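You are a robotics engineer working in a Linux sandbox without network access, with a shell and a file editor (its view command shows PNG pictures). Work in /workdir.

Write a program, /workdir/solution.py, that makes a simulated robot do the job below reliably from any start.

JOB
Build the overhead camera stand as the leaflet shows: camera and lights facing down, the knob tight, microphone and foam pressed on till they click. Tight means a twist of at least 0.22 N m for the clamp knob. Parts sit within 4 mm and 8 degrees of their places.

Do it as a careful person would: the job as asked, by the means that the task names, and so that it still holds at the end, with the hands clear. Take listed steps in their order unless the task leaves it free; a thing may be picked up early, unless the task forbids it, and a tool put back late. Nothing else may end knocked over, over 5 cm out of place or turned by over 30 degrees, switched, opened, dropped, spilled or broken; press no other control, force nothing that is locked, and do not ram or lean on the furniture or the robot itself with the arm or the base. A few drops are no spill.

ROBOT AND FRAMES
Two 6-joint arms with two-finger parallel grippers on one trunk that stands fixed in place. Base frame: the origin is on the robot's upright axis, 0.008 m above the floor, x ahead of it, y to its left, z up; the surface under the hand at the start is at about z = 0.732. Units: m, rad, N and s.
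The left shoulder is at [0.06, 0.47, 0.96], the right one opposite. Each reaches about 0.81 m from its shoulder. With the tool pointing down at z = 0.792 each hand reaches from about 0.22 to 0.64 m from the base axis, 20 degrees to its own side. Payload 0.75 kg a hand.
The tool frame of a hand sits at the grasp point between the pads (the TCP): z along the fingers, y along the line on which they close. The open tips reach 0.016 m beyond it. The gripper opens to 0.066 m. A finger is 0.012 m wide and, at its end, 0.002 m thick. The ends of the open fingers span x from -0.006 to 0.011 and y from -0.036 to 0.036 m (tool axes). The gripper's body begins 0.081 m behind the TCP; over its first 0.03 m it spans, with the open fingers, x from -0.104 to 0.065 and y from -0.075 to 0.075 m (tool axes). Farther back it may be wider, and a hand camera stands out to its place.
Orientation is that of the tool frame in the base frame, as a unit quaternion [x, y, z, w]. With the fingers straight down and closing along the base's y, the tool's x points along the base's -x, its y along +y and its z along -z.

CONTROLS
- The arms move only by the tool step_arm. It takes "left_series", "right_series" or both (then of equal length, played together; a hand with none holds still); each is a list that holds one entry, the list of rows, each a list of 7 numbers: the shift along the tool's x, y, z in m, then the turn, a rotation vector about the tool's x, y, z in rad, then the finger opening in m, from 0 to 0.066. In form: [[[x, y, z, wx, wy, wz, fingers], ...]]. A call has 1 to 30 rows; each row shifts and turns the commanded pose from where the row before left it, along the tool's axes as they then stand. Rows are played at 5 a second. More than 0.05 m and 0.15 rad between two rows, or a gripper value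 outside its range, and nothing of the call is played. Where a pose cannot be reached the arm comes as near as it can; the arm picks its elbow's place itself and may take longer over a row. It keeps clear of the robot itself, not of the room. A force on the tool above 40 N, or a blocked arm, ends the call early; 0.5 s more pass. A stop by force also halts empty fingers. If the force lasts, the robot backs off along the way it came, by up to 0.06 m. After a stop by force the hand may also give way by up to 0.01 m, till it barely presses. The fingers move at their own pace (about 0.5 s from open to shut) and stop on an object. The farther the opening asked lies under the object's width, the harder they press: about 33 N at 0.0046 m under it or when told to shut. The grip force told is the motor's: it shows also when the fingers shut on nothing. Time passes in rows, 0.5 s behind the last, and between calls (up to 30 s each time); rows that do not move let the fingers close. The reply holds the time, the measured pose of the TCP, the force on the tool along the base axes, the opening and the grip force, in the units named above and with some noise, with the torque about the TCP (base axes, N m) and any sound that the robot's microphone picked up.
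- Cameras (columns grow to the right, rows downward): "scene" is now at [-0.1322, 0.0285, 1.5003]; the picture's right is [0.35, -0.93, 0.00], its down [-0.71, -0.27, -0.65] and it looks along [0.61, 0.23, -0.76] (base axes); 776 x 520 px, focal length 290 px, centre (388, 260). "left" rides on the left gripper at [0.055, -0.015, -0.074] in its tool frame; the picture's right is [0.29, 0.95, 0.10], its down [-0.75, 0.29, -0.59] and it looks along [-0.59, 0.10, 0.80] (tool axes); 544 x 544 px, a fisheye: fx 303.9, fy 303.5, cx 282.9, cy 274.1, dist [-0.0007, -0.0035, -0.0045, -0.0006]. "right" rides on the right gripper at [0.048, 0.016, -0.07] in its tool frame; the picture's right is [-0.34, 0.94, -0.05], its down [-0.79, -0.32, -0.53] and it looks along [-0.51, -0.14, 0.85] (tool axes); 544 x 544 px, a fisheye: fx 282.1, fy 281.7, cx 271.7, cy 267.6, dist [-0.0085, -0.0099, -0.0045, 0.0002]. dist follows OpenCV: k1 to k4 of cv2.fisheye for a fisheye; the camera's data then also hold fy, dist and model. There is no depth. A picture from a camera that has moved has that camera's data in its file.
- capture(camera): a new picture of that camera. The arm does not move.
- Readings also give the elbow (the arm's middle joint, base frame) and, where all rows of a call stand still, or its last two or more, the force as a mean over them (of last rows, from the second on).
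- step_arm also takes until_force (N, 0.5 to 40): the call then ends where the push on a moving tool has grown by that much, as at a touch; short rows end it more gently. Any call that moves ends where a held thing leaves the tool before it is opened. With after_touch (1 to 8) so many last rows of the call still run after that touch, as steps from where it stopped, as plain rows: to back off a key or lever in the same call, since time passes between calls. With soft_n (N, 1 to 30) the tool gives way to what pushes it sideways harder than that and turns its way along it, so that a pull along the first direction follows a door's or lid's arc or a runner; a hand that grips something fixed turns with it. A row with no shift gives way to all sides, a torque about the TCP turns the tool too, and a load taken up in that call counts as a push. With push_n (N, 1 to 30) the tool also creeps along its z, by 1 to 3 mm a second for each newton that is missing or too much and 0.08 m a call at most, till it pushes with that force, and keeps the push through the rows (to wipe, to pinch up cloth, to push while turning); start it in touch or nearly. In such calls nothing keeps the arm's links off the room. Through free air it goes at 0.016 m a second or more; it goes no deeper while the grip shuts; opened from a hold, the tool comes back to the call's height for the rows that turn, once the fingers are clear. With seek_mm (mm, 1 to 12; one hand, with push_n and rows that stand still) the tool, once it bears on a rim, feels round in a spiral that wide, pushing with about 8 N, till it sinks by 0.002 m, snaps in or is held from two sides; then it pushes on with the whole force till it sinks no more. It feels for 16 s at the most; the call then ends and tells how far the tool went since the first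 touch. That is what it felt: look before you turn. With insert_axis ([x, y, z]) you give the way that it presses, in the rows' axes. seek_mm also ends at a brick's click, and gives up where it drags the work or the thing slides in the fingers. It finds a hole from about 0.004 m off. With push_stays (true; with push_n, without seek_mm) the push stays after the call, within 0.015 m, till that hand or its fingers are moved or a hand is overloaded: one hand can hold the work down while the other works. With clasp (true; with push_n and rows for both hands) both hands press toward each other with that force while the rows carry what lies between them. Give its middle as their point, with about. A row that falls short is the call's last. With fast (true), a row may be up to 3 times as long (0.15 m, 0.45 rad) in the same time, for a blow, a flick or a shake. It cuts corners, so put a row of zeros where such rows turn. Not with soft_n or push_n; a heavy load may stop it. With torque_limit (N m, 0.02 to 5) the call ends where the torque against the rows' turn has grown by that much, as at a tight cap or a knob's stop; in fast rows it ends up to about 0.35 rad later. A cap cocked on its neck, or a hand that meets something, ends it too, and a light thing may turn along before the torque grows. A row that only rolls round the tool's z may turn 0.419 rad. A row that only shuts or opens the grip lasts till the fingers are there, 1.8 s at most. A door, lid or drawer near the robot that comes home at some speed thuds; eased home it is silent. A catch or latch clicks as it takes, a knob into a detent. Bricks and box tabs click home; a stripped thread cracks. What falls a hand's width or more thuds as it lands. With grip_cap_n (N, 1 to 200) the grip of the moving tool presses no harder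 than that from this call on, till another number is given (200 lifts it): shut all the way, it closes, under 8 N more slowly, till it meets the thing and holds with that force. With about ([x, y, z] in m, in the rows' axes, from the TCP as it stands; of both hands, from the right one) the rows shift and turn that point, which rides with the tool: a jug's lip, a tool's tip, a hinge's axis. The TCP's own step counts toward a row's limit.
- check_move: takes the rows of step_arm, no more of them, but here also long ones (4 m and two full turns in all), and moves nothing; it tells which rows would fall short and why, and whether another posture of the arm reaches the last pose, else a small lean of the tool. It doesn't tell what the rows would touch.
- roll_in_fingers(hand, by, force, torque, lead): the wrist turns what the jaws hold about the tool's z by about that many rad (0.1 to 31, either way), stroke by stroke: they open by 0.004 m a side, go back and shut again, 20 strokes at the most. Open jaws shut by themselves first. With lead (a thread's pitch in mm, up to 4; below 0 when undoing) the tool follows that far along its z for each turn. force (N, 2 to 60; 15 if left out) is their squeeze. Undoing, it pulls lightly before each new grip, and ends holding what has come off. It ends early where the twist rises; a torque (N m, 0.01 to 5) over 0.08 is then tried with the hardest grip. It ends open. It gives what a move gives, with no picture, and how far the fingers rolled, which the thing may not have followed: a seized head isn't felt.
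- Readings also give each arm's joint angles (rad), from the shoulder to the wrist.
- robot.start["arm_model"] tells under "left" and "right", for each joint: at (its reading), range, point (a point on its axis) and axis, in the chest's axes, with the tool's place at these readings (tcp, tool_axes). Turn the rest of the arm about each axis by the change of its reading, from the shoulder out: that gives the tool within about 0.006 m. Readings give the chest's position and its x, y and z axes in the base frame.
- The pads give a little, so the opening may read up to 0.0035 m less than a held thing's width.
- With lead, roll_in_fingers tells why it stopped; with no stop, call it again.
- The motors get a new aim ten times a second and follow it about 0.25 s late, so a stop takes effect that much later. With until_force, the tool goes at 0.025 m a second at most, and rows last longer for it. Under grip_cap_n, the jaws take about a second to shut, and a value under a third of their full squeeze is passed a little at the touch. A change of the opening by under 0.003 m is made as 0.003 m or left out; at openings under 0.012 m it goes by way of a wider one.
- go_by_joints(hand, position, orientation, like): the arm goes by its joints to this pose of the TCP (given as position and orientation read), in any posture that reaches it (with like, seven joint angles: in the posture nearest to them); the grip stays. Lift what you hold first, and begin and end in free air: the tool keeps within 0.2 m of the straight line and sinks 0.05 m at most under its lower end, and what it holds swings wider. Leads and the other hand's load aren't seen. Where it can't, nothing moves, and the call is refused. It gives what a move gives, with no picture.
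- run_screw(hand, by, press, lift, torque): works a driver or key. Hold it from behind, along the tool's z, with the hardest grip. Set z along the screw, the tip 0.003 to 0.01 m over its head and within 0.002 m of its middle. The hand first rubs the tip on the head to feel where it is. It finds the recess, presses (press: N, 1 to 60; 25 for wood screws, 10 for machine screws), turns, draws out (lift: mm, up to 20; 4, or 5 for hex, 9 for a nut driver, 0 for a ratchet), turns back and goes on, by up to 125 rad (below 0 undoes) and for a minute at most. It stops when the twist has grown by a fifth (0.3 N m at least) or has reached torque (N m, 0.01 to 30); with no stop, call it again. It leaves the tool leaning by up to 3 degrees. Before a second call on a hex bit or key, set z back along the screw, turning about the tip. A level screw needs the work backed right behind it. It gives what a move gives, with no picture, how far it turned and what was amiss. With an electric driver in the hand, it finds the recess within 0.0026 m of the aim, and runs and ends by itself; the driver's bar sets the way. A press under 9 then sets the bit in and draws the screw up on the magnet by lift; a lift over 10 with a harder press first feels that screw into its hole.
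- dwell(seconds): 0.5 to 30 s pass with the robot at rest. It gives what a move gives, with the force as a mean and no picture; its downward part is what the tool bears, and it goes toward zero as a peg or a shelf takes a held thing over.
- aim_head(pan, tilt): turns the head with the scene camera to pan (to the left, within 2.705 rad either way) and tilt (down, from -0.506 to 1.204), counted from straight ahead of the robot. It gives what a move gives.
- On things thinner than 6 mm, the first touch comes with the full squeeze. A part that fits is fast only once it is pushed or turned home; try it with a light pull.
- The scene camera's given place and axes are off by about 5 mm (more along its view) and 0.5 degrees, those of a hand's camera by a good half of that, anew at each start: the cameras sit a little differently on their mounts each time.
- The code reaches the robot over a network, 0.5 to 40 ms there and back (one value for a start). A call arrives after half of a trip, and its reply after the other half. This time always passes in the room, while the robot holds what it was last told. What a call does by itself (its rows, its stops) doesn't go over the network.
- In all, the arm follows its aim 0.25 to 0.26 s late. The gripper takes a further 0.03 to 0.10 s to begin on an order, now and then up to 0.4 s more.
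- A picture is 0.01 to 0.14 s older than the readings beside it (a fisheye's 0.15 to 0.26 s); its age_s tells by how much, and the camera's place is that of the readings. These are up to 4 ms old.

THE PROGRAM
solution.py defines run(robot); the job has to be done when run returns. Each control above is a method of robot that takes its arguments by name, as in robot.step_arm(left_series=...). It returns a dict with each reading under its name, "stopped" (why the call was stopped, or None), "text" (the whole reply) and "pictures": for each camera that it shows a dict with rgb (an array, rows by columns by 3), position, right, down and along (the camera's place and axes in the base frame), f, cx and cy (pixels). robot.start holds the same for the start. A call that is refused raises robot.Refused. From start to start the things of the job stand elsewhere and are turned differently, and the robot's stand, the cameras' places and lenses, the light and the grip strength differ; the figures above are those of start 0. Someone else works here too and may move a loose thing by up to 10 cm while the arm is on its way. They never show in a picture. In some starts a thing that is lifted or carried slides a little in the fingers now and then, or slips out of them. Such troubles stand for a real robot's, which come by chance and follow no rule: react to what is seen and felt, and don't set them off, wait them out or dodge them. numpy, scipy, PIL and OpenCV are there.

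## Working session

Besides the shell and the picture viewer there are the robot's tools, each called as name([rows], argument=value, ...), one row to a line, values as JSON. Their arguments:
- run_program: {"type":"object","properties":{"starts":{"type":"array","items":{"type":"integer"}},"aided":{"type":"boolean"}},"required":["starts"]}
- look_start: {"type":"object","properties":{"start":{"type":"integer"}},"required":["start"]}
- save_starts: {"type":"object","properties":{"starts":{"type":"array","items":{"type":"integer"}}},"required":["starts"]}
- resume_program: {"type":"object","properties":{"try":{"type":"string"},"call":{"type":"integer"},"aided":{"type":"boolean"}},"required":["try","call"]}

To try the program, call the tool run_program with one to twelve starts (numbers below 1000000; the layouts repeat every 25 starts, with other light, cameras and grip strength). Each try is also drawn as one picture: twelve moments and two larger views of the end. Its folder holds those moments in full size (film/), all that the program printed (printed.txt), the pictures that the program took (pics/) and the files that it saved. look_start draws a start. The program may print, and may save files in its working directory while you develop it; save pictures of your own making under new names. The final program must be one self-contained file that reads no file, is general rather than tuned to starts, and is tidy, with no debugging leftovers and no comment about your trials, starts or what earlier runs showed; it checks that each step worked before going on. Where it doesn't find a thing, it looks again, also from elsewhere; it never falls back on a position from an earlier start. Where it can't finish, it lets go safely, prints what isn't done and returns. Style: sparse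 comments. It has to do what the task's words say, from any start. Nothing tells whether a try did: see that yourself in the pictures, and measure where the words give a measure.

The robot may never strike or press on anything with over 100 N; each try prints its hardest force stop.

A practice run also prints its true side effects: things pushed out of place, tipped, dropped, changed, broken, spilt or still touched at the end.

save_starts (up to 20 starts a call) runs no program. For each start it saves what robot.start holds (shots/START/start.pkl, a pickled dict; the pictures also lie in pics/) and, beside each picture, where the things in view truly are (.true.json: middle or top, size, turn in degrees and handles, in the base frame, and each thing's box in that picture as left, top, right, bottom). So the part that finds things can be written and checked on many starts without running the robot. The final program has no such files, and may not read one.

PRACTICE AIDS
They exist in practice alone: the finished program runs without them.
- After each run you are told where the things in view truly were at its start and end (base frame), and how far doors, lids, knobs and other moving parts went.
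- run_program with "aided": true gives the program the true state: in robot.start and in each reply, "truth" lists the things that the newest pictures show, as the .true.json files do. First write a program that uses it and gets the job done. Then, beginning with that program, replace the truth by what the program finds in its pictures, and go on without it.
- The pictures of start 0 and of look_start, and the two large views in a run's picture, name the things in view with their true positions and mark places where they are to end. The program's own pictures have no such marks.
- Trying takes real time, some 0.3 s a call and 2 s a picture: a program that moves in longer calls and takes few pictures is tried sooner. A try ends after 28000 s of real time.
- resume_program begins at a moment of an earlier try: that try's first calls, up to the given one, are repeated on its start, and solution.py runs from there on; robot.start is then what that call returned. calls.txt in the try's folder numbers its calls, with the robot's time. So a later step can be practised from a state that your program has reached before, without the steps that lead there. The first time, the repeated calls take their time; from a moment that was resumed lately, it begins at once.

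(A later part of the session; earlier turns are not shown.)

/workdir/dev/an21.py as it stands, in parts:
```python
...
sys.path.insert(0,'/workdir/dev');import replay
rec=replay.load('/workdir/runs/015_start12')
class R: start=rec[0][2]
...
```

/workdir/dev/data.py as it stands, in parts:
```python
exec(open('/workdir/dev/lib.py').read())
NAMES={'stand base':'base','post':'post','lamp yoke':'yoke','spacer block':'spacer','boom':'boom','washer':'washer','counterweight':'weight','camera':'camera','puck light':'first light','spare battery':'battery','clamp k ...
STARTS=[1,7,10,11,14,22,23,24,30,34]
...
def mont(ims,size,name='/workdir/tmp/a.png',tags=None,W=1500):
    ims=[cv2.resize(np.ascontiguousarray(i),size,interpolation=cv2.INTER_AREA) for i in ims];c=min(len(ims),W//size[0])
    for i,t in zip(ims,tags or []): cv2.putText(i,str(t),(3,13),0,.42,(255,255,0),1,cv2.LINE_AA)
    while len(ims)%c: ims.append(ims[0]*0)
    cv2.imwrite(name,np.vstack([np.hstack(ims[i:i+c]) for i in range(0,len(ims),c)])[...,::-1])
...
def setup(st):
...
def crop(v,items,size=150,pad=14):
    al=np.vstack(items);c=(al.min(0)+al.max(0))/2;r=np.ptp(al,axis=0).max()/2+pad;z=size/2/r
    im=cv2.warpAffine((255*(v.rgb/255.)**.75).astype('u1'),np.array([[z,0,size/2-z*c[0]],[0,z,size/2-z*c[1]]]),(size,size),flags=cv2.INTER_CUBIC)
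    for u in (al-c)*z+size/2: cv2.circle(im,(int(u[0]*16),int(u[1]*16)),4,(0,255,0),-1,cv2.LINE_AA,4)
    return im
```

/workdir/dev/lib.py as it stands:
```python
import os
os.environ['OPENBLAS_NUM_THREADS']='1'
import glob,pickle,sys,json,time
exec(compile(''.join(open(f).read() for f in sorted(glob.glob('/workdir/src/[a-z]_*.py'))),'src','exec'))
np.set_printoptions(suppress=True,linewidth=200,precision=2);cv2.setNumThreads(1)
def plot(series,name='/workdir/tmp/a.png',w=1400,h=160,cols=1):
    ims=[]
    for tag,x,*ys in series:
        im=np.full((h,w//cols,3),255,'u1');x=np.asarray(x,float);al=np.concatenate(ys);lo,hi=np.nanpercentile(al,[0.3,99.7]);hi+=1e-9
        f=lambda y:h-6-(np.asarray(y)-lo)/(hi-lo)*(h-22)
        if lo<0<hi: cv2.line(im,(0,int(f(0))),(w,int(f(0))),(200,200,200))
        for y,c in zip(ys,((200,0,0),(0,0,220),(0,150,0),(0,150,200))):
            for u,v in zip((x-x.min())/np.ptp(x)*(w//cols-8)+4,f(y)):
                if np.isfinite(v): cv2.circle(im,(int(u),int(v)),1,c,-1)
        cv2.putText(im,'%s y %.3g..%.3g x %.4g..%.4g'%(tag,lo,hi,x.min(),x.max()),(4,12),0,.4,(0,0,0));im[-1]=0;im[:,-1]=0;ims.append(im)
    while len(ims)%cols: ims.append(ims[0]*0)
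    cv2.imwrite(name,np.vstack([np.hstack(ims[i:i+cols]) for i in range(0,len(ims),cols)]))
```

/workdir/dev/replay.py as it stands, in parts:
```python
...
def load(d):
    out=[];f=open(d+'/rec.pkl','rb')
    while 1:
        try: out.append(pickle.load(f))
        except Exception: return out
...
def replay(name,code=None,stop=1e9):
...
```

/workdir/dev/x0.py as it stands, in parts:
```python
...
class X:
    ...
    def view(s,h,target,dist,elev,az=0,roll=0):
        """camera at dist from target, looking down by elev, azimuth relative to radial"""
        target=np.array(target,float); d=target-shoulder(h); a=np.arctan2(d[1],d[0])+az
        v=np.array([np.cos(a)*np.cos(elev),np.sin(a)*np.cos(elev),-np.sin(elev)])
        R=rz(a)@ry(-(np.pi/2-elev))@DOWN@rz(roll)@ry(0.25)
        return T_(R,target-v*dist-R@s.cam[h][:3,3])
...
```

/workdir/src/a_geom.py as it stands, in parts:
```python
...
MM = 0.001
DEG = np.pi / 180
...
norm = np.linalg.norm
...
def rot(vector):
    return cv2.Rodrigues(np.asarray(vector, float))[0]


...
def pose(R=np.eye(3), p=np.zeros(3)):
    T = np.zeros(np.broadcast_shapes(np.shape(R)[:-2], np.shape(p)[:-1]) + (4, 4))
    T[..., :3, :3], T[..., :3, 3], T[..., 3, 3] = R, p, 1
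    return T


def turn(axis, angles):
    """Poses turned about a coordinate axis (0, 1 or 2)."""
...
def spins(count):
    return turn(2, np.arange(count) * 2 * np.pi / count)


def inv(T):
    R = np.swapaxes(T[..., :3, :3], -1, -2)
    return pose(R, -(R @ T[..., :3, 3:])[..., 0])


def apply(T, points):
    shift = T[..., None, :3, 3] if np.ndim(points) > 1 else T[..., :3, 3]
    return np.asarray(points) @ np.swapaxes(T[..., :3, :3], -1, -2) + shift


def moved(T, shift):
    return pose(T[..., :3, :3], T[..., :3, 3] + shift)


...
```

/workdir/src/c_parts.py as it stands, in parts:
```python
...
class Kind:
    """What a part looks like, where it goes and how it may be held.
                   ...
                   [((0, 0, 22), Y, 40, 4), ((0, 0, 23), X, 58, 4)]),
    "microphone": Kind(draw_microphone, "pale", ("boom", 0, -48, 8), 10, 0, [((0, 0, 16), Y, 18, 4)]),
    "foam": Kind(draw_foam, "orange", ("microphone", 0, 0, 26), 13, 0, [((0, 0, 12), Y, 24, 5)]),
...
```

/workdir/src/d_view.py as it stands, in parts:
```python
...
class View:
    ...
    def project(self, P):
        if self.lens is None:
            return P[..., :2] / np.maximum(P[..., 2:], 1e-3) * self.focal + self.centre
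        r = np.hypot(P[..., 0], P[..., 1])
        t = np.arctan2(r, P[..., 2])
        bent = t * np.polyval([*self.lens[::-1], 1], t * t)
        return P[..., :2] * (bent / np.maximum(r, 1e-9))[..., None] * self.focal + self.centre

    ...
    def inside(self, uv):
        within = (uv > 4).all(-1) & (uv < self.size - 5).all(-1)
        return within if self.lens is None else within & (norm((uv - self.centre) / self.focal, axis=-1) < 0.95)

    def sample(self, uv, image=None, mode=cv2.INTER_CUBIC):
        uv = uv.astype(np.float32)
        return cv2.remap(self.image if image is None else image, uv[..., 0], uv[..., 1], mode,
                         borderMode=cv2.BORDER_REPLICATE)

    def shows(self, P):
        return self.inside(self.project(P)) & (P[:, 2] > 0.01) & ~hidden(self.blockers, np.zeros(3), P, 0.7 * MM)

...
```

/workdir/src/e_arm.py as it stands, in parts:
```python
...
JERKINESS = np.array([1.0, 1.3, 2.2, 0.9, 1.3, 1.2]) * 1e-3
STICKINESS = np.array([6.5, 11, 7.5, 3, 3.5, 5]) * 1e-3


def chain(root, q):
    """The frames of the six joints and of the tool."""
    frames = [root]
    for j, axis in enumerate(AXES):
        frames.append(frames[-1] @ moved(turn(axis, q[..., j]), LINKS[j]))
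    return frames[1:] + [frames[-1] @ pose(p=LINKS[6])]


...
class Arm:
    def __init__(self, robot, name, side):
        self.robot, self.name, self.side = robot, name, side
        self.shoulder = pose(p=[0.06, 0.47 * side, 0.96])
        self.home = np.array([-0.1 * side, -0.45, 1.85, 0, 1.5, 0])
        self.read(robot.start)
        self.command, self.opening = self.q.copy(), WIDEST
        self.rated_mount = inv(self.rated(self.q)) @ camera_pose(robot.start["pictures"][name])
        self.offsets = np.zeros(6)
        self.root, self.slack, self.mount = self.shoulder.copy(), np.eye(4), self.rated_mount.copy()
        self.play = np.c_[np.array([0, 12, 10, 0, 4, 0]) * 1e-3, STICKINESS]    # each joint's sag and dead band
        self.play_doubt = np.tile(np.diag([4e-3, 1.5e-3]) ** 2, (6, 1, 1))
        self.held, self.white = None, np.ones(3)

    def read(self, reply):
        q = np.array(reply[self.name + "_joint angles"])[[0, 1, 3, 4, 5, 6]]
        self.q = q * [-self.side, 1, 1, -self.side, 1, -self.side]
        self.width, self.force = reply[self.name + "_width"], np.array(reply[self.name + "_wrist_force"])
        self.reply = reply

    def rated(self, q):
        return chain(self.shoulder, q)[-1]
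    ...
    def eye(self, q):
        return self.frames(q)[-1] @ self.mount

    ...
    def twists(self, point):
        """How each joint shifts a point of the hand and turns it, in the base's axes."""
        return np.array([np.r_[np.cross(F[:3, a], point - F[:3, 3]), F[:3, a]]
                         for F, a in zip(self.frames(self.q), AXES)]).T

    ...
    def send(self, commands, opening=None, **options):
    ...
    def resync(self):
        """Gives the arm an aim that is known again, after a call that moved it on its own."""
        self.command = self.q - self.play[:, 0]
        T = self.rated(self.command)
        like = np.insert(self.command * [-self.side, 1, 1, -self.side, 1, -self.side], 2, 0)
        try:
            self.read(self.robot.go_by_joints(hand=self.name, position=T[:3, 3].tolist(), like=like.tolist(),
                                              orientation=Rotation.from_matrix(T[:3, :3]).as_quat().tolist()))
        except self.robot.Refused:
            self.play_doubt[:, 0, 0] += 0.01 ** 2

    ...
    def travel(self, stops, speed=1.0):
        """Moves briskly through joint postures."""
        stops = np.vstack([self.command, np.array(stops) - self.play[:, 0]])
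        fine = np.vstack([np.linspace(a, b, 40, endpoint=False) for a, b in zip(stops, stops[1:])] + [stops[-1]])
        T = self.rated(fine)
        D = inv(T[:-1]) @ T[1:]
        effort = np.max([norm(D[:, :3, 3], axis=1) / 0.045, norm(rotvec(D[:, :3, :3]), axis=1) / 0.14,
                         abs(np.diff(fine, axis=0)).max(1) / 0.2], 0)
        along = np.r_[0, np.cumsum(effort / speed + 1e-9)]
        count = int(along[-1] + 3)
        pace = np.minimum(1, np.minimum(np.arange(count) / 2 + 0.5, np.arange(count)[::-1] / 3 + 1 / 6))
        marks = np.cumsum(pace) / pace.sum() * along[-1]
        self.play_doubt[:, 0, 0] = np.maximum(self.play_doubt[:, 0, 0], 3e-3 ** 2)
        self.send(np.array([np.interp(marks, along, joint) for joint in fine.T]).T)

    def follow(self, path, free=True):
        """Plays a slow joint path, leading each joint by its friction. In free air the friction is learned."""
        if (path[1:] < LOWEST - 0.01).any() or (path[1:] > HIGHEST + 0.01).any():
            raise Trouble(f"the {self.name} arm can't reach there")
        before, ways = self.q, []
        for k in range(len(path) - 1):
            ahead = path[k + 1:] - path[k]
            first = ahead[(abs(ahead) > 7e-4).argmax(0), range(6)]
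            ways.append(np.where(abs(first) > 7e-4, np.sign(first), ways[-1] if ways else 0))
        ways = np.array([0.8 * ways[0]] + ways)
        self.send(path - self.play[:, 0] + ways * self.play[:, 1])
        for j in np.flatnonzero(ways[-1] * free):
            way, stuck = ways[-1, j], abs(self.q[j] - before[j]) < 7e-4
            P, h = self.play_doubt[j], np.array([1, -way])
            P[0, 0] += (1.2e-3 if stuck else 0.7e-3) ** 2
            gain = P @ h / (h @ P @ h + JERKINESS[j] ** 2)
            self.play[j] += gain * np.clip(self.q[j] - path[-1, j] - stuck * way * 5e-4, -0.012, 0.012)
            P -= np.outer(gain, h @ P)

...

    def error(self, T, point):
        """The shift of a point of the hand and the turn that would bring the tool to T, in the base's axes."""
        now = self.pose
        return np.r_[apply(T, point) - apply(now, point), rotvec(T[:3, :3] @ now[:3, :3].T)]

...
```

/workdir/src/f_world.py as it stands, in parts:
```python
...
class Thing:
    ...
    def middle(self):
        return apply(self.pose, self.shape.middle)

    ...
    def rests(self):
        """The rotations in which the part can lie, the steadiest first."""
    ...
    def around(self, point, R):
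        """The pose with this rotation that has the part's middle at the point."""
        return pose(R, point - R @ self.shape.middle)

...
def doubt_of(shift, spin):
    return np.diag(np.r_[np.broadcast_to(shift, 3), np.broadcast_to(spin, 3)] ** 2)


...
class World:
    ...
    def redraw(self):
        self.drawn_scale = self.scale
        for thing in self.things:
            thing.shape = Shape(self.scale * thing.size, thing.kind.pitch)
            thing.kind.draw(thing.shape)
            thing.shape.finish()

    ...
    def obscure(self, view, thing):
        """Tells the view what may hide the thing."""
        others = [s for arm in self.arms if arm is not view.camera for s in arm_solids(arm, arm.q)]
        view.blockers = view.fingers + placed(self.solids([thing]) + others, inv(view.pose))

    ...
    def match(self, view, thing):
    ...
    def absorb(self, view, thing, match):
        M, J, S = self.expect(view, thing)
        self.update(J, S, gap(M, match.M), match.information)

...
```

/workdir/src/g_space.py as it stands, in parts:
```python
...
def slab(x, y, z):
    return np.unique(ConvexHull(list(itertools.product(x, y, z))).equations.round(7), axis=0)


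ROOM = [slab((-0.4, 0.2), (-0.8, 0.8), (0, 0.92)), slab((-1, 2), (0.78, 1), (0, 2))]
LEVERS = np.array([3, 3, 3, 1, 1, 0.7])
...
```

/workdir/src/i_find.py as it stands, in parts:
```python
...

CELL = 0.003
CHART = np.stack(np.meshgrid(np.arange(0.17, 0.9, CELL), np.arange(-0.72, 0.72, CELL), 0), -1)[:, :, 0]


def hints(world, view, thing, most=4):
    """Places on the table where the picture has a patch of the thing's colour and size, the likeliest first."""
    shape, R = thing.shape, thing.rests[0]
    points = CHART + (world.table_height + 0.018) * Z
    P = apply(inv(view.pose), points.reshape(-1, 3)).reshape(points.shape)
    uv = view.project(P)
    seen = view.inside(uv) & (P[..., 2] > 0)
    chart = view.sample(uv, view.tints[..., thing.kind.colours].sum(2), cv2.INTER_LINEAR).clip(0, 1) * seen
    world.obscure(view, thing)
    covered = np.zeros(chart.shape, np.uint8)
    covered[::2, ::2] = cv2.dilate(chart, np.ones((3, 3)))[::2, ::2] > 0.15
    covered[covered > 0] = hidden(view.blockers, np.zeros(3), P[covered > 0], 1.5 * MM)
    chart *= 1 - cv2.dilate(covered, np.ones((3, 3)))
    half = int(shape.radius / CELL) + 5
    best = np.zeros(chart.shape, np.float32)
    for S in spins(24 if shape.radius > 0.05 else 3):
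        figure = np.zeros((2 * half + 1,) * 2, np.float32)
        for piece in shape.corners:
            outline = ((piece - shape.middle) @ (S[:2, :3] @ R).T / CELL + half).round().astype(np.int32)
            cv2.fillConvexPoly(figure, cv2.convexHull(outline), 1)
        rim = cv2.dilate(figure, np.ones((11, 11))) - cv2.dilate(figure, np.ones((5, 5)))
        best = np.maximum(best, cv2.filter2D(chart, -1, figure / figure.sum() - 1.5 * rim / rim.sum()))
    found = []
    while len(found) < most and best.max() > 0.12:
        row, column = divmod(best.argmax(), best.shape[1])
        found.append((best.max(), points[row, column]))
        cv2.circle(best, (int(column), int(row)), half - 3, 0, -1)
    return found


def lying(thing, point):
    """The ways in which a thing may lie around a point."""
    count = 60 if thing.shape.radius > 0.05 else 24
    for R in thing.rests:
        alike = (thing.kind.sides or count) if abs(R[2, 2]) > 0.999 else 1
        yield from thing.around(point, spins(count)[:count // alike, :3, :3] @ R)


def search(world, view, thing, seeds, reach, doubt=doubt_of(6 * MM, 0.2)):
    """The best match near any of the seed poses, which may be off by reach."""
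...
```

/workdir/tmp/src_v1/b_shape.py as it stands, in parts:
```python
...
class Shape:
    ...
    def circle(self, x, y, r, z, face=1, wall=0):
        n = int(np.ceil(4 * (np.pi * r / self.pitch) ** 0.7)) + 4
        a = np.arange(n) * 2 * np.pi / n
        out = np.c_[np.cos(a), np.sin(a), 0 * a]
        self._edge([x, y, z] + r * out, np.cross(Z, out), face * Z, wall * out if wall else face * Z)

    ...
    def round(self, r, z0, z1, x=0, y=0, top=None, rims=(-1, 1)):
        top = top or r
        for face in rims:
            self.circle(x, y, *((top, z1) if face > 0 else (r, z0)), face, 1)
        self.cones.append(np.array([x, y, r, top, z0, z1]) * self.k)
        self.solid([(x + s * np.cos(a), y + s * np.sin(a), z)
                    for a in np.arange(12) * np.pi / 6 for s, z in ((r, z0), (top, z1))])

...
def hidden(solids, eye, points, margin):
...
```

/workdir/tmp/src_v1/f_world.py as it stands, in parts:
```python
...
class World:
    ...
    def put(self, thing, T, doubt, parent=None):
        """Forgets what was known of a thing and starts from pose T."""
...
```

View /workdir/tmp/a.png

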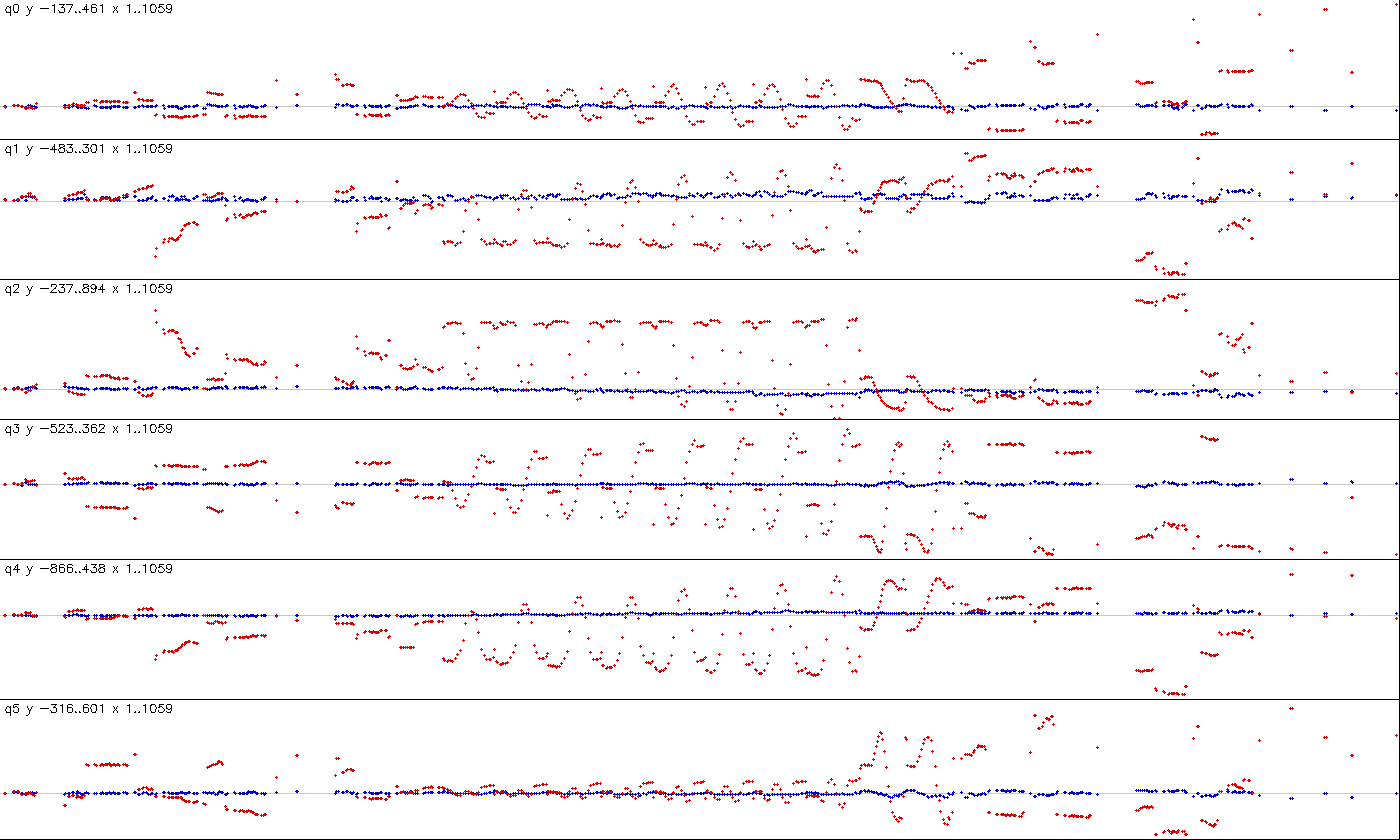

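```bash
cd /workdir && cp -r src tmp/src_v2 && python3 - <<'EOF'
import re
p='src/e_arm.py';s=open(p).read()
s=s.replace("""STICKINESS = np.array([6.5, 11, 7.5, 3, 3.5, 5]) * 1e-3
""","""STIFFNESS = np.array([100, 300, 230, 30, 50, 30])
PLAY = np.array([(0, 6), (0, 0), (9, 7.5), (0, 2.7), (3, 2.3), (0, 4)]) * 1e-3     # each joint's sag and dead band
PLAY_PER_REACH = np.outer(np.arange(6) == 1, [0.045, 0.027])
""")
s=s.replace("""        self.play = np.c_[np.array([0, 12, 10, 0, 4, 0]) * 1e-3, STICKINESS]    # each joint's sag and dead band
        self.play_doubt = np.tile(np.diag([4e-3, 1.5e-3]) ** 2, (6, 1, 1))
""","""        self.own_play, self.play_doubt = PLAY.copy(), np.tile(np.diag([3e-3, 1.5e-3]) ** 2, (6, 1, 1))
""")
s=s.replace("""        self.reply = reply

""","""        self.torque, self.reply = np.array(reply[self.name + "_ft_torque"]), reply

    def play(self, q):
        return (self.own_play + PLAY_PER_REACH * norm(chain(np.eye(4), q)[3][:2, 3])).T

""")
s=s.replace("""        \"\"\"Gives the arm an aim that is known again, after a call that moved it on its own.\"\"\"
        self.command = self.q - self.play[:, 0]
""","""        \"\"\"Gives the arm a known aim that holds it where it is without straining.\"\"\"
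        self.command = self.q - self.play(self.q)[0]
""")
s=s.replace("""np.vstack([self.command, np.array(stops) - self.play[:, 0]])""","""np.vstack([self.command, np.array(stops) - self.play(stops[-1])[0]])""")
s=s.replace("""        self.play_doubt[:, 0, 0] = np.maximum(self.play_doubt[:, 0, 0], 3e-3 ** 2)
        self.send(np.array([np.interp(marks, along, joint) for joint in fine.T]).T)
""","""        self.play_doubt[:, 0, 0] = np.maximum(self.play_doubt[:, 0, 0], 2.5e-3 ** 2)
        self.own_play += 0.2 * (PLAY - self.own_play)
        self.send(np.array([np.interp(marks, along, joint) for joint in fine.T]).T)
        self.resync()
""")
s=s.replace("""    def follow(self, path, free=True):""","""    def follow(self, path, free=True, **options):""")
s=s.replace("""        self.send(path - self.play[:, 0] + ways * self.play[:, 1])
""","""        sag, band = self.play(path[-1])
        self.send(path - sag + ways * band, **options)
""")
s=s.replace("self.play[j] += gain","self.own_play[j] += gain")
s=s.replace("""    def error(self, T, point):""","""    def push(self, point, force):
        \"\"\"Loads the soft joints so that a point of the hand presses with about this force and no other.\"\"\"
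        sag, band = self.play(self.q)
        lead = self.twists(point)[:3].T @ force / STIFFNESS
        self.send(np.linspace(self.command, self.q - sag + lead + np.clip(3 * lead, -band, band), 4)[1:])

    def error(self, T, point):""")
open(p,'w').write(s)
p='src/g_space.py';s=open(p).read()
s=s.replace("slab((-1, 2), (0.78, 1), (0, 2))","slab((-1, 2), (0.71, 1), (0, 2))")
open(p,'w').write(s)
EOF
cat > dev/an22.py <<'EOF'
exec(open('/workdir/dev/data.py').read())
for st in STARTS:
    w,T,V,sc,tr=setup(st);t0=time.time();r=[]
    for n,th in T.items():
        if not th.kind.seat or n not in tr: continue
        good,bad=[],[]
        for v in V:
            if v.tag in('home','survey','cal'):
                for s,p in hints(w,v,th,4):
                    d={m:norm(p[:2]-tr[m]['at'][:2]) for m in tr if m in T and T[m].kind.seat}
                    if d[n]<.03 or 'light' in n and min(d['first light'],d['second light'])<.03: good.append(s)
                    elif all(d[m]>T[m].shape.radius for m in d): bad.append(s)
        r.append('%s %d %.2f/%d %.2f'%(n[:4],len(good),max(good+[0]),len(bad),max(bad+[0])))
    print(st,' | '.join(r),'%.1fs'%(time.time()-t0))
EOF
python3 dev/an22.py
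```

```text
1 post 7 0.77/54 0.72 | yoke 9 0.70/18 0.26 | spac 5 0.95/25 0.85 | boom 11 0.85/23 0.42 | wash 3 0.70/29 0.82 | knob 7 0.93/24 0.84 | batt 6 0.88/9 0.36 | firs 12 0.88/30 0.85 | seco 12 0.88/30 0.85 | weig 8 0.98/9 0.44 | came 6 0.96/31 0.73 | micr 0 0.00/35 0.74 | foam 8 0.97/10 0.58 14.5s
7 post 4 0.71/46 0.85 | yoke 7 0.71/18 0.23 | spac 5 0.97/30 0.90 | boom 9 0.81/22 0.40 | wash 5 0.84/35 0.90 | knob 8 0.96/29 0.82 | batt 6 0.85/6 0.28 | firs 10 0.88/31 0.88 | seco 10 0.88/31 0.88 | weig 7 0.92/18 0.43 | came 7 0.88/29 0.79 | micr 0 0.00/32 0.78 | foam 8 0.88/6 0.58 15.0s
10 post 9 0.88/41 0.66 | yoke 8 0.62/20 0.27 | spac 8 1.00/30 0.89 | boom 8 0.84/16 0.38 | wash 6 0.79/26 0.69 | knob 6 0.97/28 0.87 | batt 4 0.91/9 0.48 | firs 12 0.87/27 0.88 | seco 12 0.87/27 0.88 | weig 10 0.96/13 0.65 | came 5 0.84/24 0.68 | micr 0 0.00/35 0.76 | foam 11 0.90/19 0.61 14.6s
11 post 6 0.79/51 0.73 | yoke 9 0.67/21 0.26 | spac 6 0.94/41 0.86 | boom 4 0.79/10 0.42 | wash 9 0.92/26 0.88 | knob 4 0.90/43 0.84 | batt 5 0.78/13 0.25 | firs 8 0.78/42 0.89 | seco 8 0.78/42 0.89 | weig 15 0.98/7 0.47 | came 4 0.86/39 0.86 | micr 1 0.61/28 0.85 | foam 4 0.87/16 0.66 15.1s
14 post 6 0.63/48 0.81 | yoke 9 0.64/17 0.26 | spac 7 0.96/24 0.85 | boom 8 0.71/13 0.40 | wash 5 0.86/27 0.74 | knob 7 0.96/26 0.82 | batt 5 0.91/7 0.23 | firs 13 0.86/28 0.85 | seco 13 0.86/28 0.85 | weig 10 0.96/20 0.46 | came 4 0.81/21 0.69 | micr 5 0.88/25 0.79 | foam 19 0.92/22 0.56 14.6s
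22 post 6 0.71/52 0.81 | yoke 6 0.65/15 0.20 | spac 9 0.92/21 0.82 | boom 9 0.83/22 0.40 | wash 5 0.85/31 0.87 | knob 10 1.00/21 0.77 | batt 6 0.86/11 0.39 | firs 9 0.80/23 0.81 | seco 9 0.80/23 0.81 | weig 17 0.96/16 0.38 | came 4 0.72/25 0.77 | micr 1 0.35/35 0.92 | foam 10 0.90/6 0.60 14.9s
23 post 6 0.86/48 0.68 | yoke 6 0.58/17 0.22 | spac 4 0.95/27 0.82 | boom 8 0.77/14 0.39 | wash 4 0.91/23 0.79 | knob 9 0.87/28 0.78 | batt 6 0.91/11 0.36 | firs 13 0.89/31 0.84 | seco 13 0.89/31 0.84 | weig 7 0.96/12 0.47 | came 5 0.94/25 0.74 | micr 2 0.67/31 0.89 | foam 14 0.88/14 0.58 15.5s
24 post 7 0.88/44 0.70 | yoke 7 0.63/19 0.25 | spac 4 1.00/29 0.78 | boom 6 0.67/13 0.40 | wash 5 0.84/24 0.82 | knob 7 0.99/26 0.70 | batt 6 0.90/18 0.44 | firs 14 0.85/31 0.80 | seco 14 0.85/31 0.80 | weig 9 0.96/18 0.61 | came 3 0.87/25 0.78 | micr 3 0.54/18 0.87 | foam 10 0.91/19 0.61 15.0s
30 post 7 0.86/50 0.74 | yoke 8 0.61/21 0.23 | spac 4 0.97/33 0.98 | boom 8 0.82/19 0.40 | wash 6 0.83/28 0.76 | knob 7 0.95/34 0.96 | batt 5 0.87/8 0.23 | firs 6 0.86/34 0.94 | seco 6 0.86/34 0.94 | weig 16 0.96/11 0.44 | came 9 0.96/26 0.70 | micr 1 0.54/31 0.70 | foam 7 0.92/16 0.54 14.3s
34 post 7 0.86/39 0.65 | yoke 7 0.71/14 0.27 | spac 7 1.00/26 0.84 | boom 6 0.83/13 0.39 | wash 7 0.81/21 0.84 | knob 6 0.94/28 0.82 | batt 8 0.84/11 0.30 | firs 11 0.88/26 0.75 | seco 11 0.88/26 0.75 | weig 5 0.97/18 0.53 | came 6 0.92/26 0.71 | micr 0 0.00/23 0.84 | foam 13 0.92/6 0.60 14.1s
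```

```bash
cd /workdir && cat >> dev/data.py <<'EOF'
def furnish(w,T,tr):
    t=tr['camera stand leaflet'];l=T['leaflet'];l.size=t['size'][0]/.427/w.scale;w.redraw();R=rot(Z*t['yaw']*DEG);w.put(l,l.around(t['at'],R),doubt_of(.005,.01))
    t=tr['camera stand board'];l=T['board'];w.put(l,pose(rot(Z*t['yaw']*DEG),[*t['at'][:2],T['base'].pose[2,3]]),doubt_of(.003,.01))
EOF
cat > dev/an23.py <<'EOF'
exec(open('/workdir/dev/data.py').read())
ims=[];tags=[];im2=[];tg2=[]
def patch(v,p,r=.035):
    P=apply(inv(v.pose),p);uv=v.project(P);k=r/norm(P)*v.focal[0];return crop(v,[np.array([uv-k,uv+k])],100,0)
for st in STARTS:
    w,T,V,sc,tr=setup(st);furnish(w,T,tr);bad=[];mic=[];print(st,tr['microphone']['centre'],apply(inv(T['board'].pose),tr['microphone']['at'])*1e3)
    for v in V:
        if v.tag not in('home','survey','cal','microphone'): continue
        P=apply(inv(v.pose),tr['microphone']['at']);w.obscure(v,T['microphone'])
        if v.shows(P[None])[0]: mic.append((norm(P),v,max([s for s,p in hints(w,v,T['microphone'],8) if norm(p[:2]-tr['microphone']['at'][:2])<.03]+[0])))
        for n in('knob','washer','microphone'):
            for s,p in hints(w,v,T[n],4):
                if all(norm(p[:2]-tr[m]['at'][:2])>T[m].shape.radius+.01 for m in tr if m in T and T[m].kind.seat): bad.append((s,n,v,p))
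    for s,n,v,p in sorted(bad,key=lambda b:-b[0])[:18:2]: ims.append(patch(v,p));tags.append('%s %.2f'%(n[:4],s))
    for d,v,s in (sorted(mic,key=lambda b:b[0])*4)[:4]: im2.append(patch(v,tr['microphone']['at']));tg2.append('%d %.2f %.2f'%(st,d,s))
mont(ims+im2,(100,100),tags=tags+tg2)
EOF
python3 dev/an23.py
```

```text
1 [0.628, -0.346, 0.765] [366.99 126.3    7.68]
7 [0.309, -0.088, 0.745] [ 191.99 -178.83   -0.08]
10 [0.401, -0.242, 0.758] [216.46 -95.5    9.26]
11 [0.402, -0.151, 0.76] [132.73 -48.86   8.63]
14 [0.494, -0.314, 0.766] [374.37  39.54   8.97]
22 [0.615, -0.297, 0.766] [362.97 121.74   7.73]
23 [0.579, -0.123, 0.748] [ 97.75 151.04   8.55]
24 [0.384, -0.403, 0.759] [307.88 -45.82   7.52]
30 [0.528, -0.351, 0.758] [366.65  20.03   7.55]
34 [0.346, -0.048, 0.757] [  62.05 -169.44    0.69]
```

View /workdir/tmp/a.png

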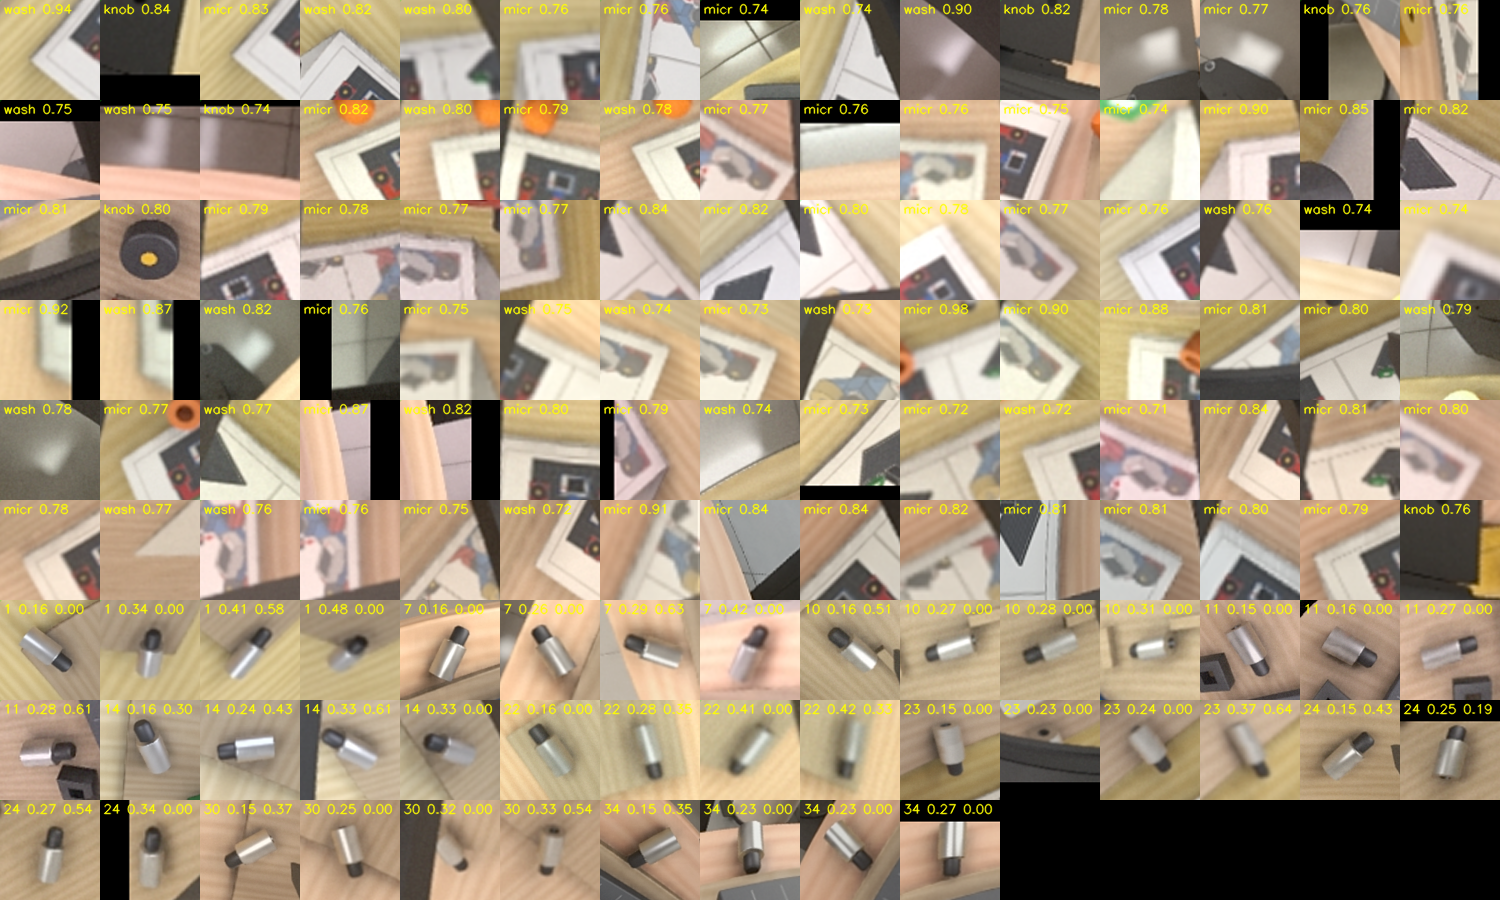

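```bash
cd /workdir && python3 - <<'EOF'
p='src/i_find.py';s=open(p).read()
a=s.index('def hints');b=s.index('def lying')
s=s[:a]+'''def chart_of(world, view):
    """The view's colours as seen from above, without the known things; the last layer is what isn't bare table."""
    P = apply(inv(view.pose), CHART.reshape(-1, 3) + (world.table_height + ABOVE_TABLE) * Z).reshape(CHART.shape)
    uv = view.project(P)
    seen = view.inside(uv) & (P[..., 2] > 0)
    chart = np.dstack([view.sample(uv, tint.copy(), cv2.INTER_LINEAR) * seen for tint in np.moveaxis(view.tints, 2, 0)])
    world.obscure(view, None)
    covered = np.zeros(seen.shape, np.uint8)
    covered[::2, ::2] = cv2.dilate(chart.max(2), np.ones((3, 3)))[::2, ::2] > 0.15
    covered[covered > 0] = np.concatenate([hidden(view.blockers, np.zeros(3), some, 1.5 * MM)
                                           for some in np.array_split(P[covered > 0], 30)])
    chart *= 1 - cv2.dilate(covered, np.ones((3, 3)))[..., None]
    return np.dstack([chart, chart.sum(2).clip(0, 1) + 0.6 * ~seen]).astype(np.float32)


def hints(world, chart, thing, most=3):
    """Places where the chart has a patch of the thing's colours and size, the likeliest first."""
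    shape, R = thing.shape, thing.rests[0]
    layers = [chart[..., colour].copy() for colour in thing.kind.colours]
    half = int(shape.radius / CELL) + 5
    best = np.zeros(chart.shape[:2], np.float32)
    for S in spins(24 if shape.radius > 0.05 else 3):
        figure = np.zeros((2 * half + 1,) * 2, np.float32)
        for piece in shape.corners:
            outline = ((piece - shape.middle) @ (S[:2, :3] @ R).T / CELL + half).round().astype(np.int32)
            cv2.fillConvexPoly(figure, cv2.convexHull(outline), 1)
        rim = cv2.dilate(figure, np.ones((11, 11))) - cv2.dilate(figure, np.ones((5, 5)))
        shares = np.array([cv2.filter2D(layer, -1, figure / figure.sum()) for layer in layers])
        around = cv2.filter2D(0.7 * sum(layers) + 0.8 * chart[..., -1], -1, rim / rim.sum())
        best = np.maximum(best, np.minimum(shares.sum(0), 0.2 + 4 * shares.min(0)) - around)
    found = []
    while len(found) < most and best.max() > 0.12:
        row, column = divmod(best.argmax(), best.shape[1])
        found.append((best.max(), CHART[row, column] + (world.table_height + ABOVE_TABLE) * Z))
        cv2.circle(best, (int(column), int(row)), half - 3, 0, -1)
    return found


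'''+s[b:]
s=s.replace("CELL = 0.003\n","CELL, ABOVE_TABLE = 0.003, 0.018\n")
open(p,'w').write(s)
p='src/c_parts.py';s=open(p).read()
s=s.replace('Kind(draw_microphone, "pale",','Kind(draw_microphone, "pale dark",')
open(p,'w').write(s)
EOF
cat >> dev/data.py <<'EOF'
def furnish(w,T,sc):
    b=T['base'];w.absorb(sc,b,w.match(sc,b));z=w.table_height
    l=T['leaflet'];m=search(w,sc,l,[moved(turn(2,a*DEG),[x,0,z]) for a in range(-114,-65,8) for x in(.64,.7,.76)],.3,doubt_of(.04,[.003,.003,.1]));P=sc.pose@m.M;eye=sc.pose[:3,3];k=(z-eye[2])/(P[2,3]-eye[2])
    P[:3,3]=eye+k*(P[:3,3]-eye);l.size=k;w.redraw();w.put(l,P,doubt_of(.005,.01))
    o=T['board'];m=search(w,sc,o,[moved(turn(2,a*DEG),[b.middle[0]+.05,b.middle[1],b.pose[2,3]]) for a in np.arange(-108,-71,1.5)],.1,doubt_of([.01,.01,.001],[.003,.003,.03]));w.put(o,sc.pose@m.M,doubt_of([.005,.005,.001],[.002,.002,.01]))
EOF
cat > dev/an22.py <<'EOF'
exec(open('/workdir/dev/data.py').read())
for st in STARTS:
    w,T,V,sc,tr=setup(st);furnish(w,T,sc);t0=time.time();C=[chart_of(w,v) for v in V if v.tag in('survey','cal')];print(st,'%.1fs'%(time.time()-t0))
    for CC in([chart_of(w,sc)],C):
      r=[]
      for n,th in T.items():
        if not th.kind.seat or n not in tr or n=='second light': continue
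        good,bad=[],[]
        for c in CC:
                for s,p in hints(w,c,th,6):
                    d={m:norm(p[:2]-tr[m]['at'][:2]) for m in tr if m in T and T[m].kind.seat}
                    if d[n]<.03 or 'light' in n and min(d['first light'],d['second light'])<.03: good.append(s)
                    elif all(d[m]>T[m].shape.radius+.01 for m in d): bad.append(s)
        r.append('%s %d %.0f/%d %.0f'%(n[:4],len(good),100*max(good+[0]),len(bad),100*max(bad+[0])))
      print('  ','|'.join(r),'%.1fs'%(time.time()-t0))
EOF
python3 dev/an22.py
```

```text
1 1.1s
   post 0 0/6 32|yoke 0 0/0 0|spac 0 0/4 43|boom 0 0/0 0|wash 0 0/5 58|knob 1 81/4 44|batt 1 21/1 14|firs 0 0/4 40|weig 1 96/2 34|came 1 85/5 66|micr 0 0/4 64|foam 1 86/0 0 2.4s
   post 0 0/49 49|yoke 0 0/0 0|spac 2 16/42 60|boom 0 0/0 0|wash 0 0/70 79|knob 7 82/38 61|batt 3 27/0 0|firs 0 0/27 56|weig 5 97/4 44|came 6 64/54 67|micr 0 0/60 74|foam 7 94/0 0 20.1s
7 0.9s
   post 1 59/5 74|yoke 1 34/1 15|spac 1 86/0 0|boom 1 58/0 0|wash 0 0/4 62|knob 1 94/0 0|batt 1 81/0 0|firs 2 75/0 0|weig 1 65/5 31|came 1 80/2 59|micr 1 69/4 87|foam 1 81/0 0 2.2s
   post 3 50/40 84|yoke 6 56/6 20|spac 5 97/34 66|boom 8 62/2 26|wash 0 0/54 68|knob 7 96/33 67|batt 4 77/0 0|firs 13 87/32 63|weig 5 92/20 43|came 6 89/42 82|micr 3 74/48 94|foam 8 81/0 0 20.6s
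10 0.9s
   post 1 78/4 77|yoke 1 22/0 0|spac 1 96/0 0|boom 1 68/1 20|wash 0 0/2 75|knob 1 94/0 0|batt 1 87/0 0|firs 2 78/0 0|weig 1 92/4 40|came 1 77/3 79|micr 1 86/3 62|foam 1 87/0 0 2.2s
   post 8 87/38 78|yoke 5 52/4 22|spac 10 100/25 50|boom 5 74/4 26|wash 0 0/32 77|knob 9 97/25 50|batt 4 89/0 0|firs 14 87/23 43|weig 10 96/7 65|came 4 84/43 73|micr 6 100/44 77|foam 14 89/1 14 19.0s
11 1.0s
   post 1 76/4 67|yoke 1 45/1 13|spac 1 84/1 50|boom 1 80/0 0|wash 1 63/4 79|knob 1 89/1 50|batt 1 74/0 0|firs 2 79/1 41|weig 1 94/3 43|came 1 63/3 55|micr 1 70/4 80|foam 1 85/0 0 2.3s
   post 6 77/59 68|yoke 7 61/12 20|spac 5 94/35 81|boom 2 79/0 0|wash 9 87/54 73|knob 7 76/35 80|batt 4 74/0 0|firs 13 71/29 89|weig 13 98/4 47|came 3 85/44 68|micr 7 83/49 78|foam 3 61/0 0 19.6s
14 0.9s
   post 0 0/4 84|yoke 1 33/0 0|spac 1 97/0 0|boom 1 67/0 0|wash 0 0/4 74|knob 1 76/0 0|batt 1 78/0 0|firs 2 75/0 0|weig 1 90/3 28|came 1 66/2 56|micr 1 98/4 75|foam 1 67/0 0 2.2s
   post 3 49/50 86|yoke 6 58/8 21|spac 8 96/17 45|boom 6 63/2 15|wash 5 77/38 73|knob 9 96/12 40|batt 5 89/0 0|firs 15 86/15 38|weig 7 79/9 44|came 3 81/37 67|micr 6 95/51 80|foam 10 81/0 0 19.8s
22 1.0s
   post 1 45/5 71|yoke 1 50/0 0|spac 1 90/0 0|boom 1 74/1 36|wash 0 0/4 76|knob 1 94/0 0|batt 1 87/0 0|firs 2 81/1 36|weig 1 96/2 39|came 1 93/2 62|micr 1 75/3 75|foam 3 91/0 0 2.3s
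   post 5 67/48 81|yoke 7 52/6 17|spac 7 88/31 54|boom 8 61/2 33|wash 4 86/53 76|knob 9 98/28 50|batt 5 85/0 0|firs 8 80/24 45|weig 13 96/11 39|came 4 66/36 92|micr 5 95/53 81|foam 7 90/0 0 19.3s
23 1.0s
   post 0 0/3 72|yoke 1 42/1 15|spac 1 87/0 0|boom 1 73/1 33|wash 0 0/4 80|knob 1 69/0 0|batt 1 88/0 0|firs 2 82/0 0|weig 1 98/3 41|came 1 93/2 42|micr 1 61/3 75|foam 1 57/0 0 2.3s
   post 4 69/53 79|yoke 4 54/5 19|spac 3 81/21 79|boom 4 73/3 30|wash 3 86/58 73|knob 9 87/22 77|batt 5 89/0 0|firs 14 87/20 68|weig 3 82/7 34|came 6 90/40 60|micr 5 75/48 77|foam 7 68/0 0 19.4s
24 0.9s
   post 1 76/4 85|yoke 1 39/0 0|spac 1 98/1 43|boom 1 55/2 35|wash 0 0/5 74|knob 1 93/1 45|batt 1 90/0 0|firs 2 80/1 43|weig 1 90/3 47|came 1 77/5 58|micr 1 74/5 86|foam 2 88/0 0 2.2s
   post 8 81/45 88|yoke 4 45/0 0|spac 4 98/24 53|boom 5 59/7 37|wash 4 83/34 75|knob 7 94/21 53|batt 5 84/0 0|firs 15 85/23 40|weig 7 91/11 61|came 2 70/43 70|micr 6 82/48 87|foam 11 90/2 20 18.6s
30 0.8s
   post 1 75/4 72|yoke 1 52/2 18|spac 1 95/0 0|boom 1 64/1 27|wash 0 0/4 75|knob 1 91/0 0|batt 1 86/0 0|firs 2 75/0 0|weig 1 83/3 40|came 1 94/2 59|micr 1 70/2 83|foam 2 92/0 0 2.0s
   post 5 84/43 76|yoke 6 55/8 21|spac 2 97/23 51|boom 8 69/2 34|wash 5 83/40 81|knob 9 95/21 50|batt 4 71/0 0|firs 8 86/23 49|weig 12 94/7 34|came 7 96/28 68|micr 5 92/33 87|foam 6 92/1 13 16.8s
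34 0.8s
   post 1 74/5 84|yoke 1 45/0 0|spac 1 96/0 0|boom 1 60/2 30|wash 0 0/5 76|knob 1 85/0 0|batt 1 86/0 0|firs 2 76/0 0|weig 1 92/3 42|came 1 85/3 56|micr 0 0/5 86|foam 3 91/0 0 1.9s
   post 9 77/39 90|yoke 4 64/2 21|spac 7 100/30 70|boom 5 70/3 34|wash 7 81/34 76|knob 7 94/29 66|batt 5 82/0 0|firs 13 88/31 56|weig 3 94/11 39|came 6 92/43 63|micr 5 52/40 83|foam 12 92/2 17 16.5s
```

```bash
cd /workdir && cat > dev/an24.py <<'EOF'
exec(open('/workdir/dev/data.py').read())
sys.path.insert(0,'/workdir/dev');import replay
for name,k,r in replay.load('/workdir/runs/015_start12'):
    if isinstance(r,dict) and ('heard' in r or r.get('stopped')): print(name,repr(r.get('heard')),r.get('stopped'))
for st in STARTS:
    w,T,V,sc,tr=setup(st);x=sc.image[300:].reshape(-1,3);m=x.mean(1);x=x[(m>20)&(m<110)]
    print(st,w.head.white,np.median(x/x.mean(1,keepdims=True),0),len(x),[a.white for a in w.arms])
EOF
python3 dev/an24.py; python3 -c "
import json
d=json.load(open('/workdir/shots/22/pics/000_scene.true.json'));print(d if isinstance(d,dict) and len(str(d))<600 else str(d)[:900])"; ls shots/22/pics
```

```text
step_arm 'thud' None
step_arm 'snap' None
1 [1.01 0.98 1.01] [1.03 0.99 0.99] 131390 [array([0.99, 1.02, 0.99], dtype=float32), array([0.94, 0.98, 1.08], dtype=float32)]
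7 [0.91 0.97 1.11] [0.94 0.98 1.08] 128848 [array([1.01, 0.95, 1.04], dtype=float32), array([1., 1., 1.], dtype=float32)]
10 [1.03 0.96 1.01] [1.06 0.96 0.99] 136855 [array([1.  , 0.97, 1.03], dtype=float32), array([0.98, 1.  , 1.02], dtype=float32)]
11 [1.   0.97 1.03] [1.03 0.98 1.  ] 133815 [array([1.  , 0.95, 1.05], dtype=float32), array([1.  , 0.96, 1.04], dtype=float32)]
14 [0.96 1.   1.05] [0.99 1.   1.02] 126566 [array([0.98, 0.97, 1.05], dtype=float32), array([0.92, 0.97, 1.11], dtype=float32)]
22 [1.01 0.97 1.02] [1.06 0.96 0.98] 138512 [array([1.  , 1.  , 0.99], dtype=float32), array([0.97, 1.03, 1.01], dtype=float32)]
23 [0.99 0.98 1.03] [1.03 0.97 0.99] 133598 [array([0.98, 1.02, 0.99], dtype=float32), array([0.98, 1.  , 1.02], dtype=float32)]
24 [0.94 0.95 1.11] [0.96 0.95 1.09] 132549 [array([1.01, 0.94, 1.04], dtype=float32), array([1.  , 1.  , 1.01], dtype=float32)]
30 [0.98 1.01 1.02] [1.01 1.01 0.99] 132604 [array([1.03, 0.96, 1.02], dtype=float32), array([1.05, 0.98, 0.97], dtype=float32)]
34 [1.02 1.01 0.97] [1.05 1.01 0.93] 155632 [array([0.92, 0.99, 1.1 ], dtype=float32), array([0.99, 1.  , 1.01], dtype=float32)]
{'time_s': 0.0, 'things': [{'name': 'stand base', 'centre': [0.456, 0.103, 0.791], 'size': [0.194, 0.174, 0.066], 'yaw': -1.0, 'tilt': 0, 'foot_top_z': [0.758, 0.823], 'box': [299, 182, 373, 244]}, {'name': 'post', 'centre': [0.585, 0.06, 0.767], 'size': [0.019, 0.019, 0.216], 'yaw': -56.0, 'tilt': 90, 'foot_top_z': [0.758, 0.777], 'box': [316, 165, 396, 179]}, {'name': 'lamp yoke', 'centre': [0.606, 0.414, 0.774], 'size': [0.198, 0.108, 0.021], 'yaw': 101.0, 'tilt': 6, 'foot_top_z': [0.758, 0.79], 'box': [187, 152, 262, 185]}, {'name': 'spacer block', 'centre': [0.344, 0.257, 0.761], 'size': [0.027, 0.027, 0.014], 'yaw': -10.0, 'tilt': 17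, 'foot_top_z': [0.75, 0.772], 'box': [263, 244, 278, 258]}, {'name': 'boom', 'centre': [0.488, -0.099, 0.78], 'size': [0.064, 0.188, 0.031], 'yaw': -92.0, 'tilt': 0, 'foot_top_z': [0.764, 0.795], 'box': [405, 168, 433, 229]}, {'name': 'washer', 'centre
000_left.json
000_left.png
000_left.true.json
000_right.json
000_right.png
000_right.true.json
000_scene.json
000_scene.png
000_scene.true.json
```

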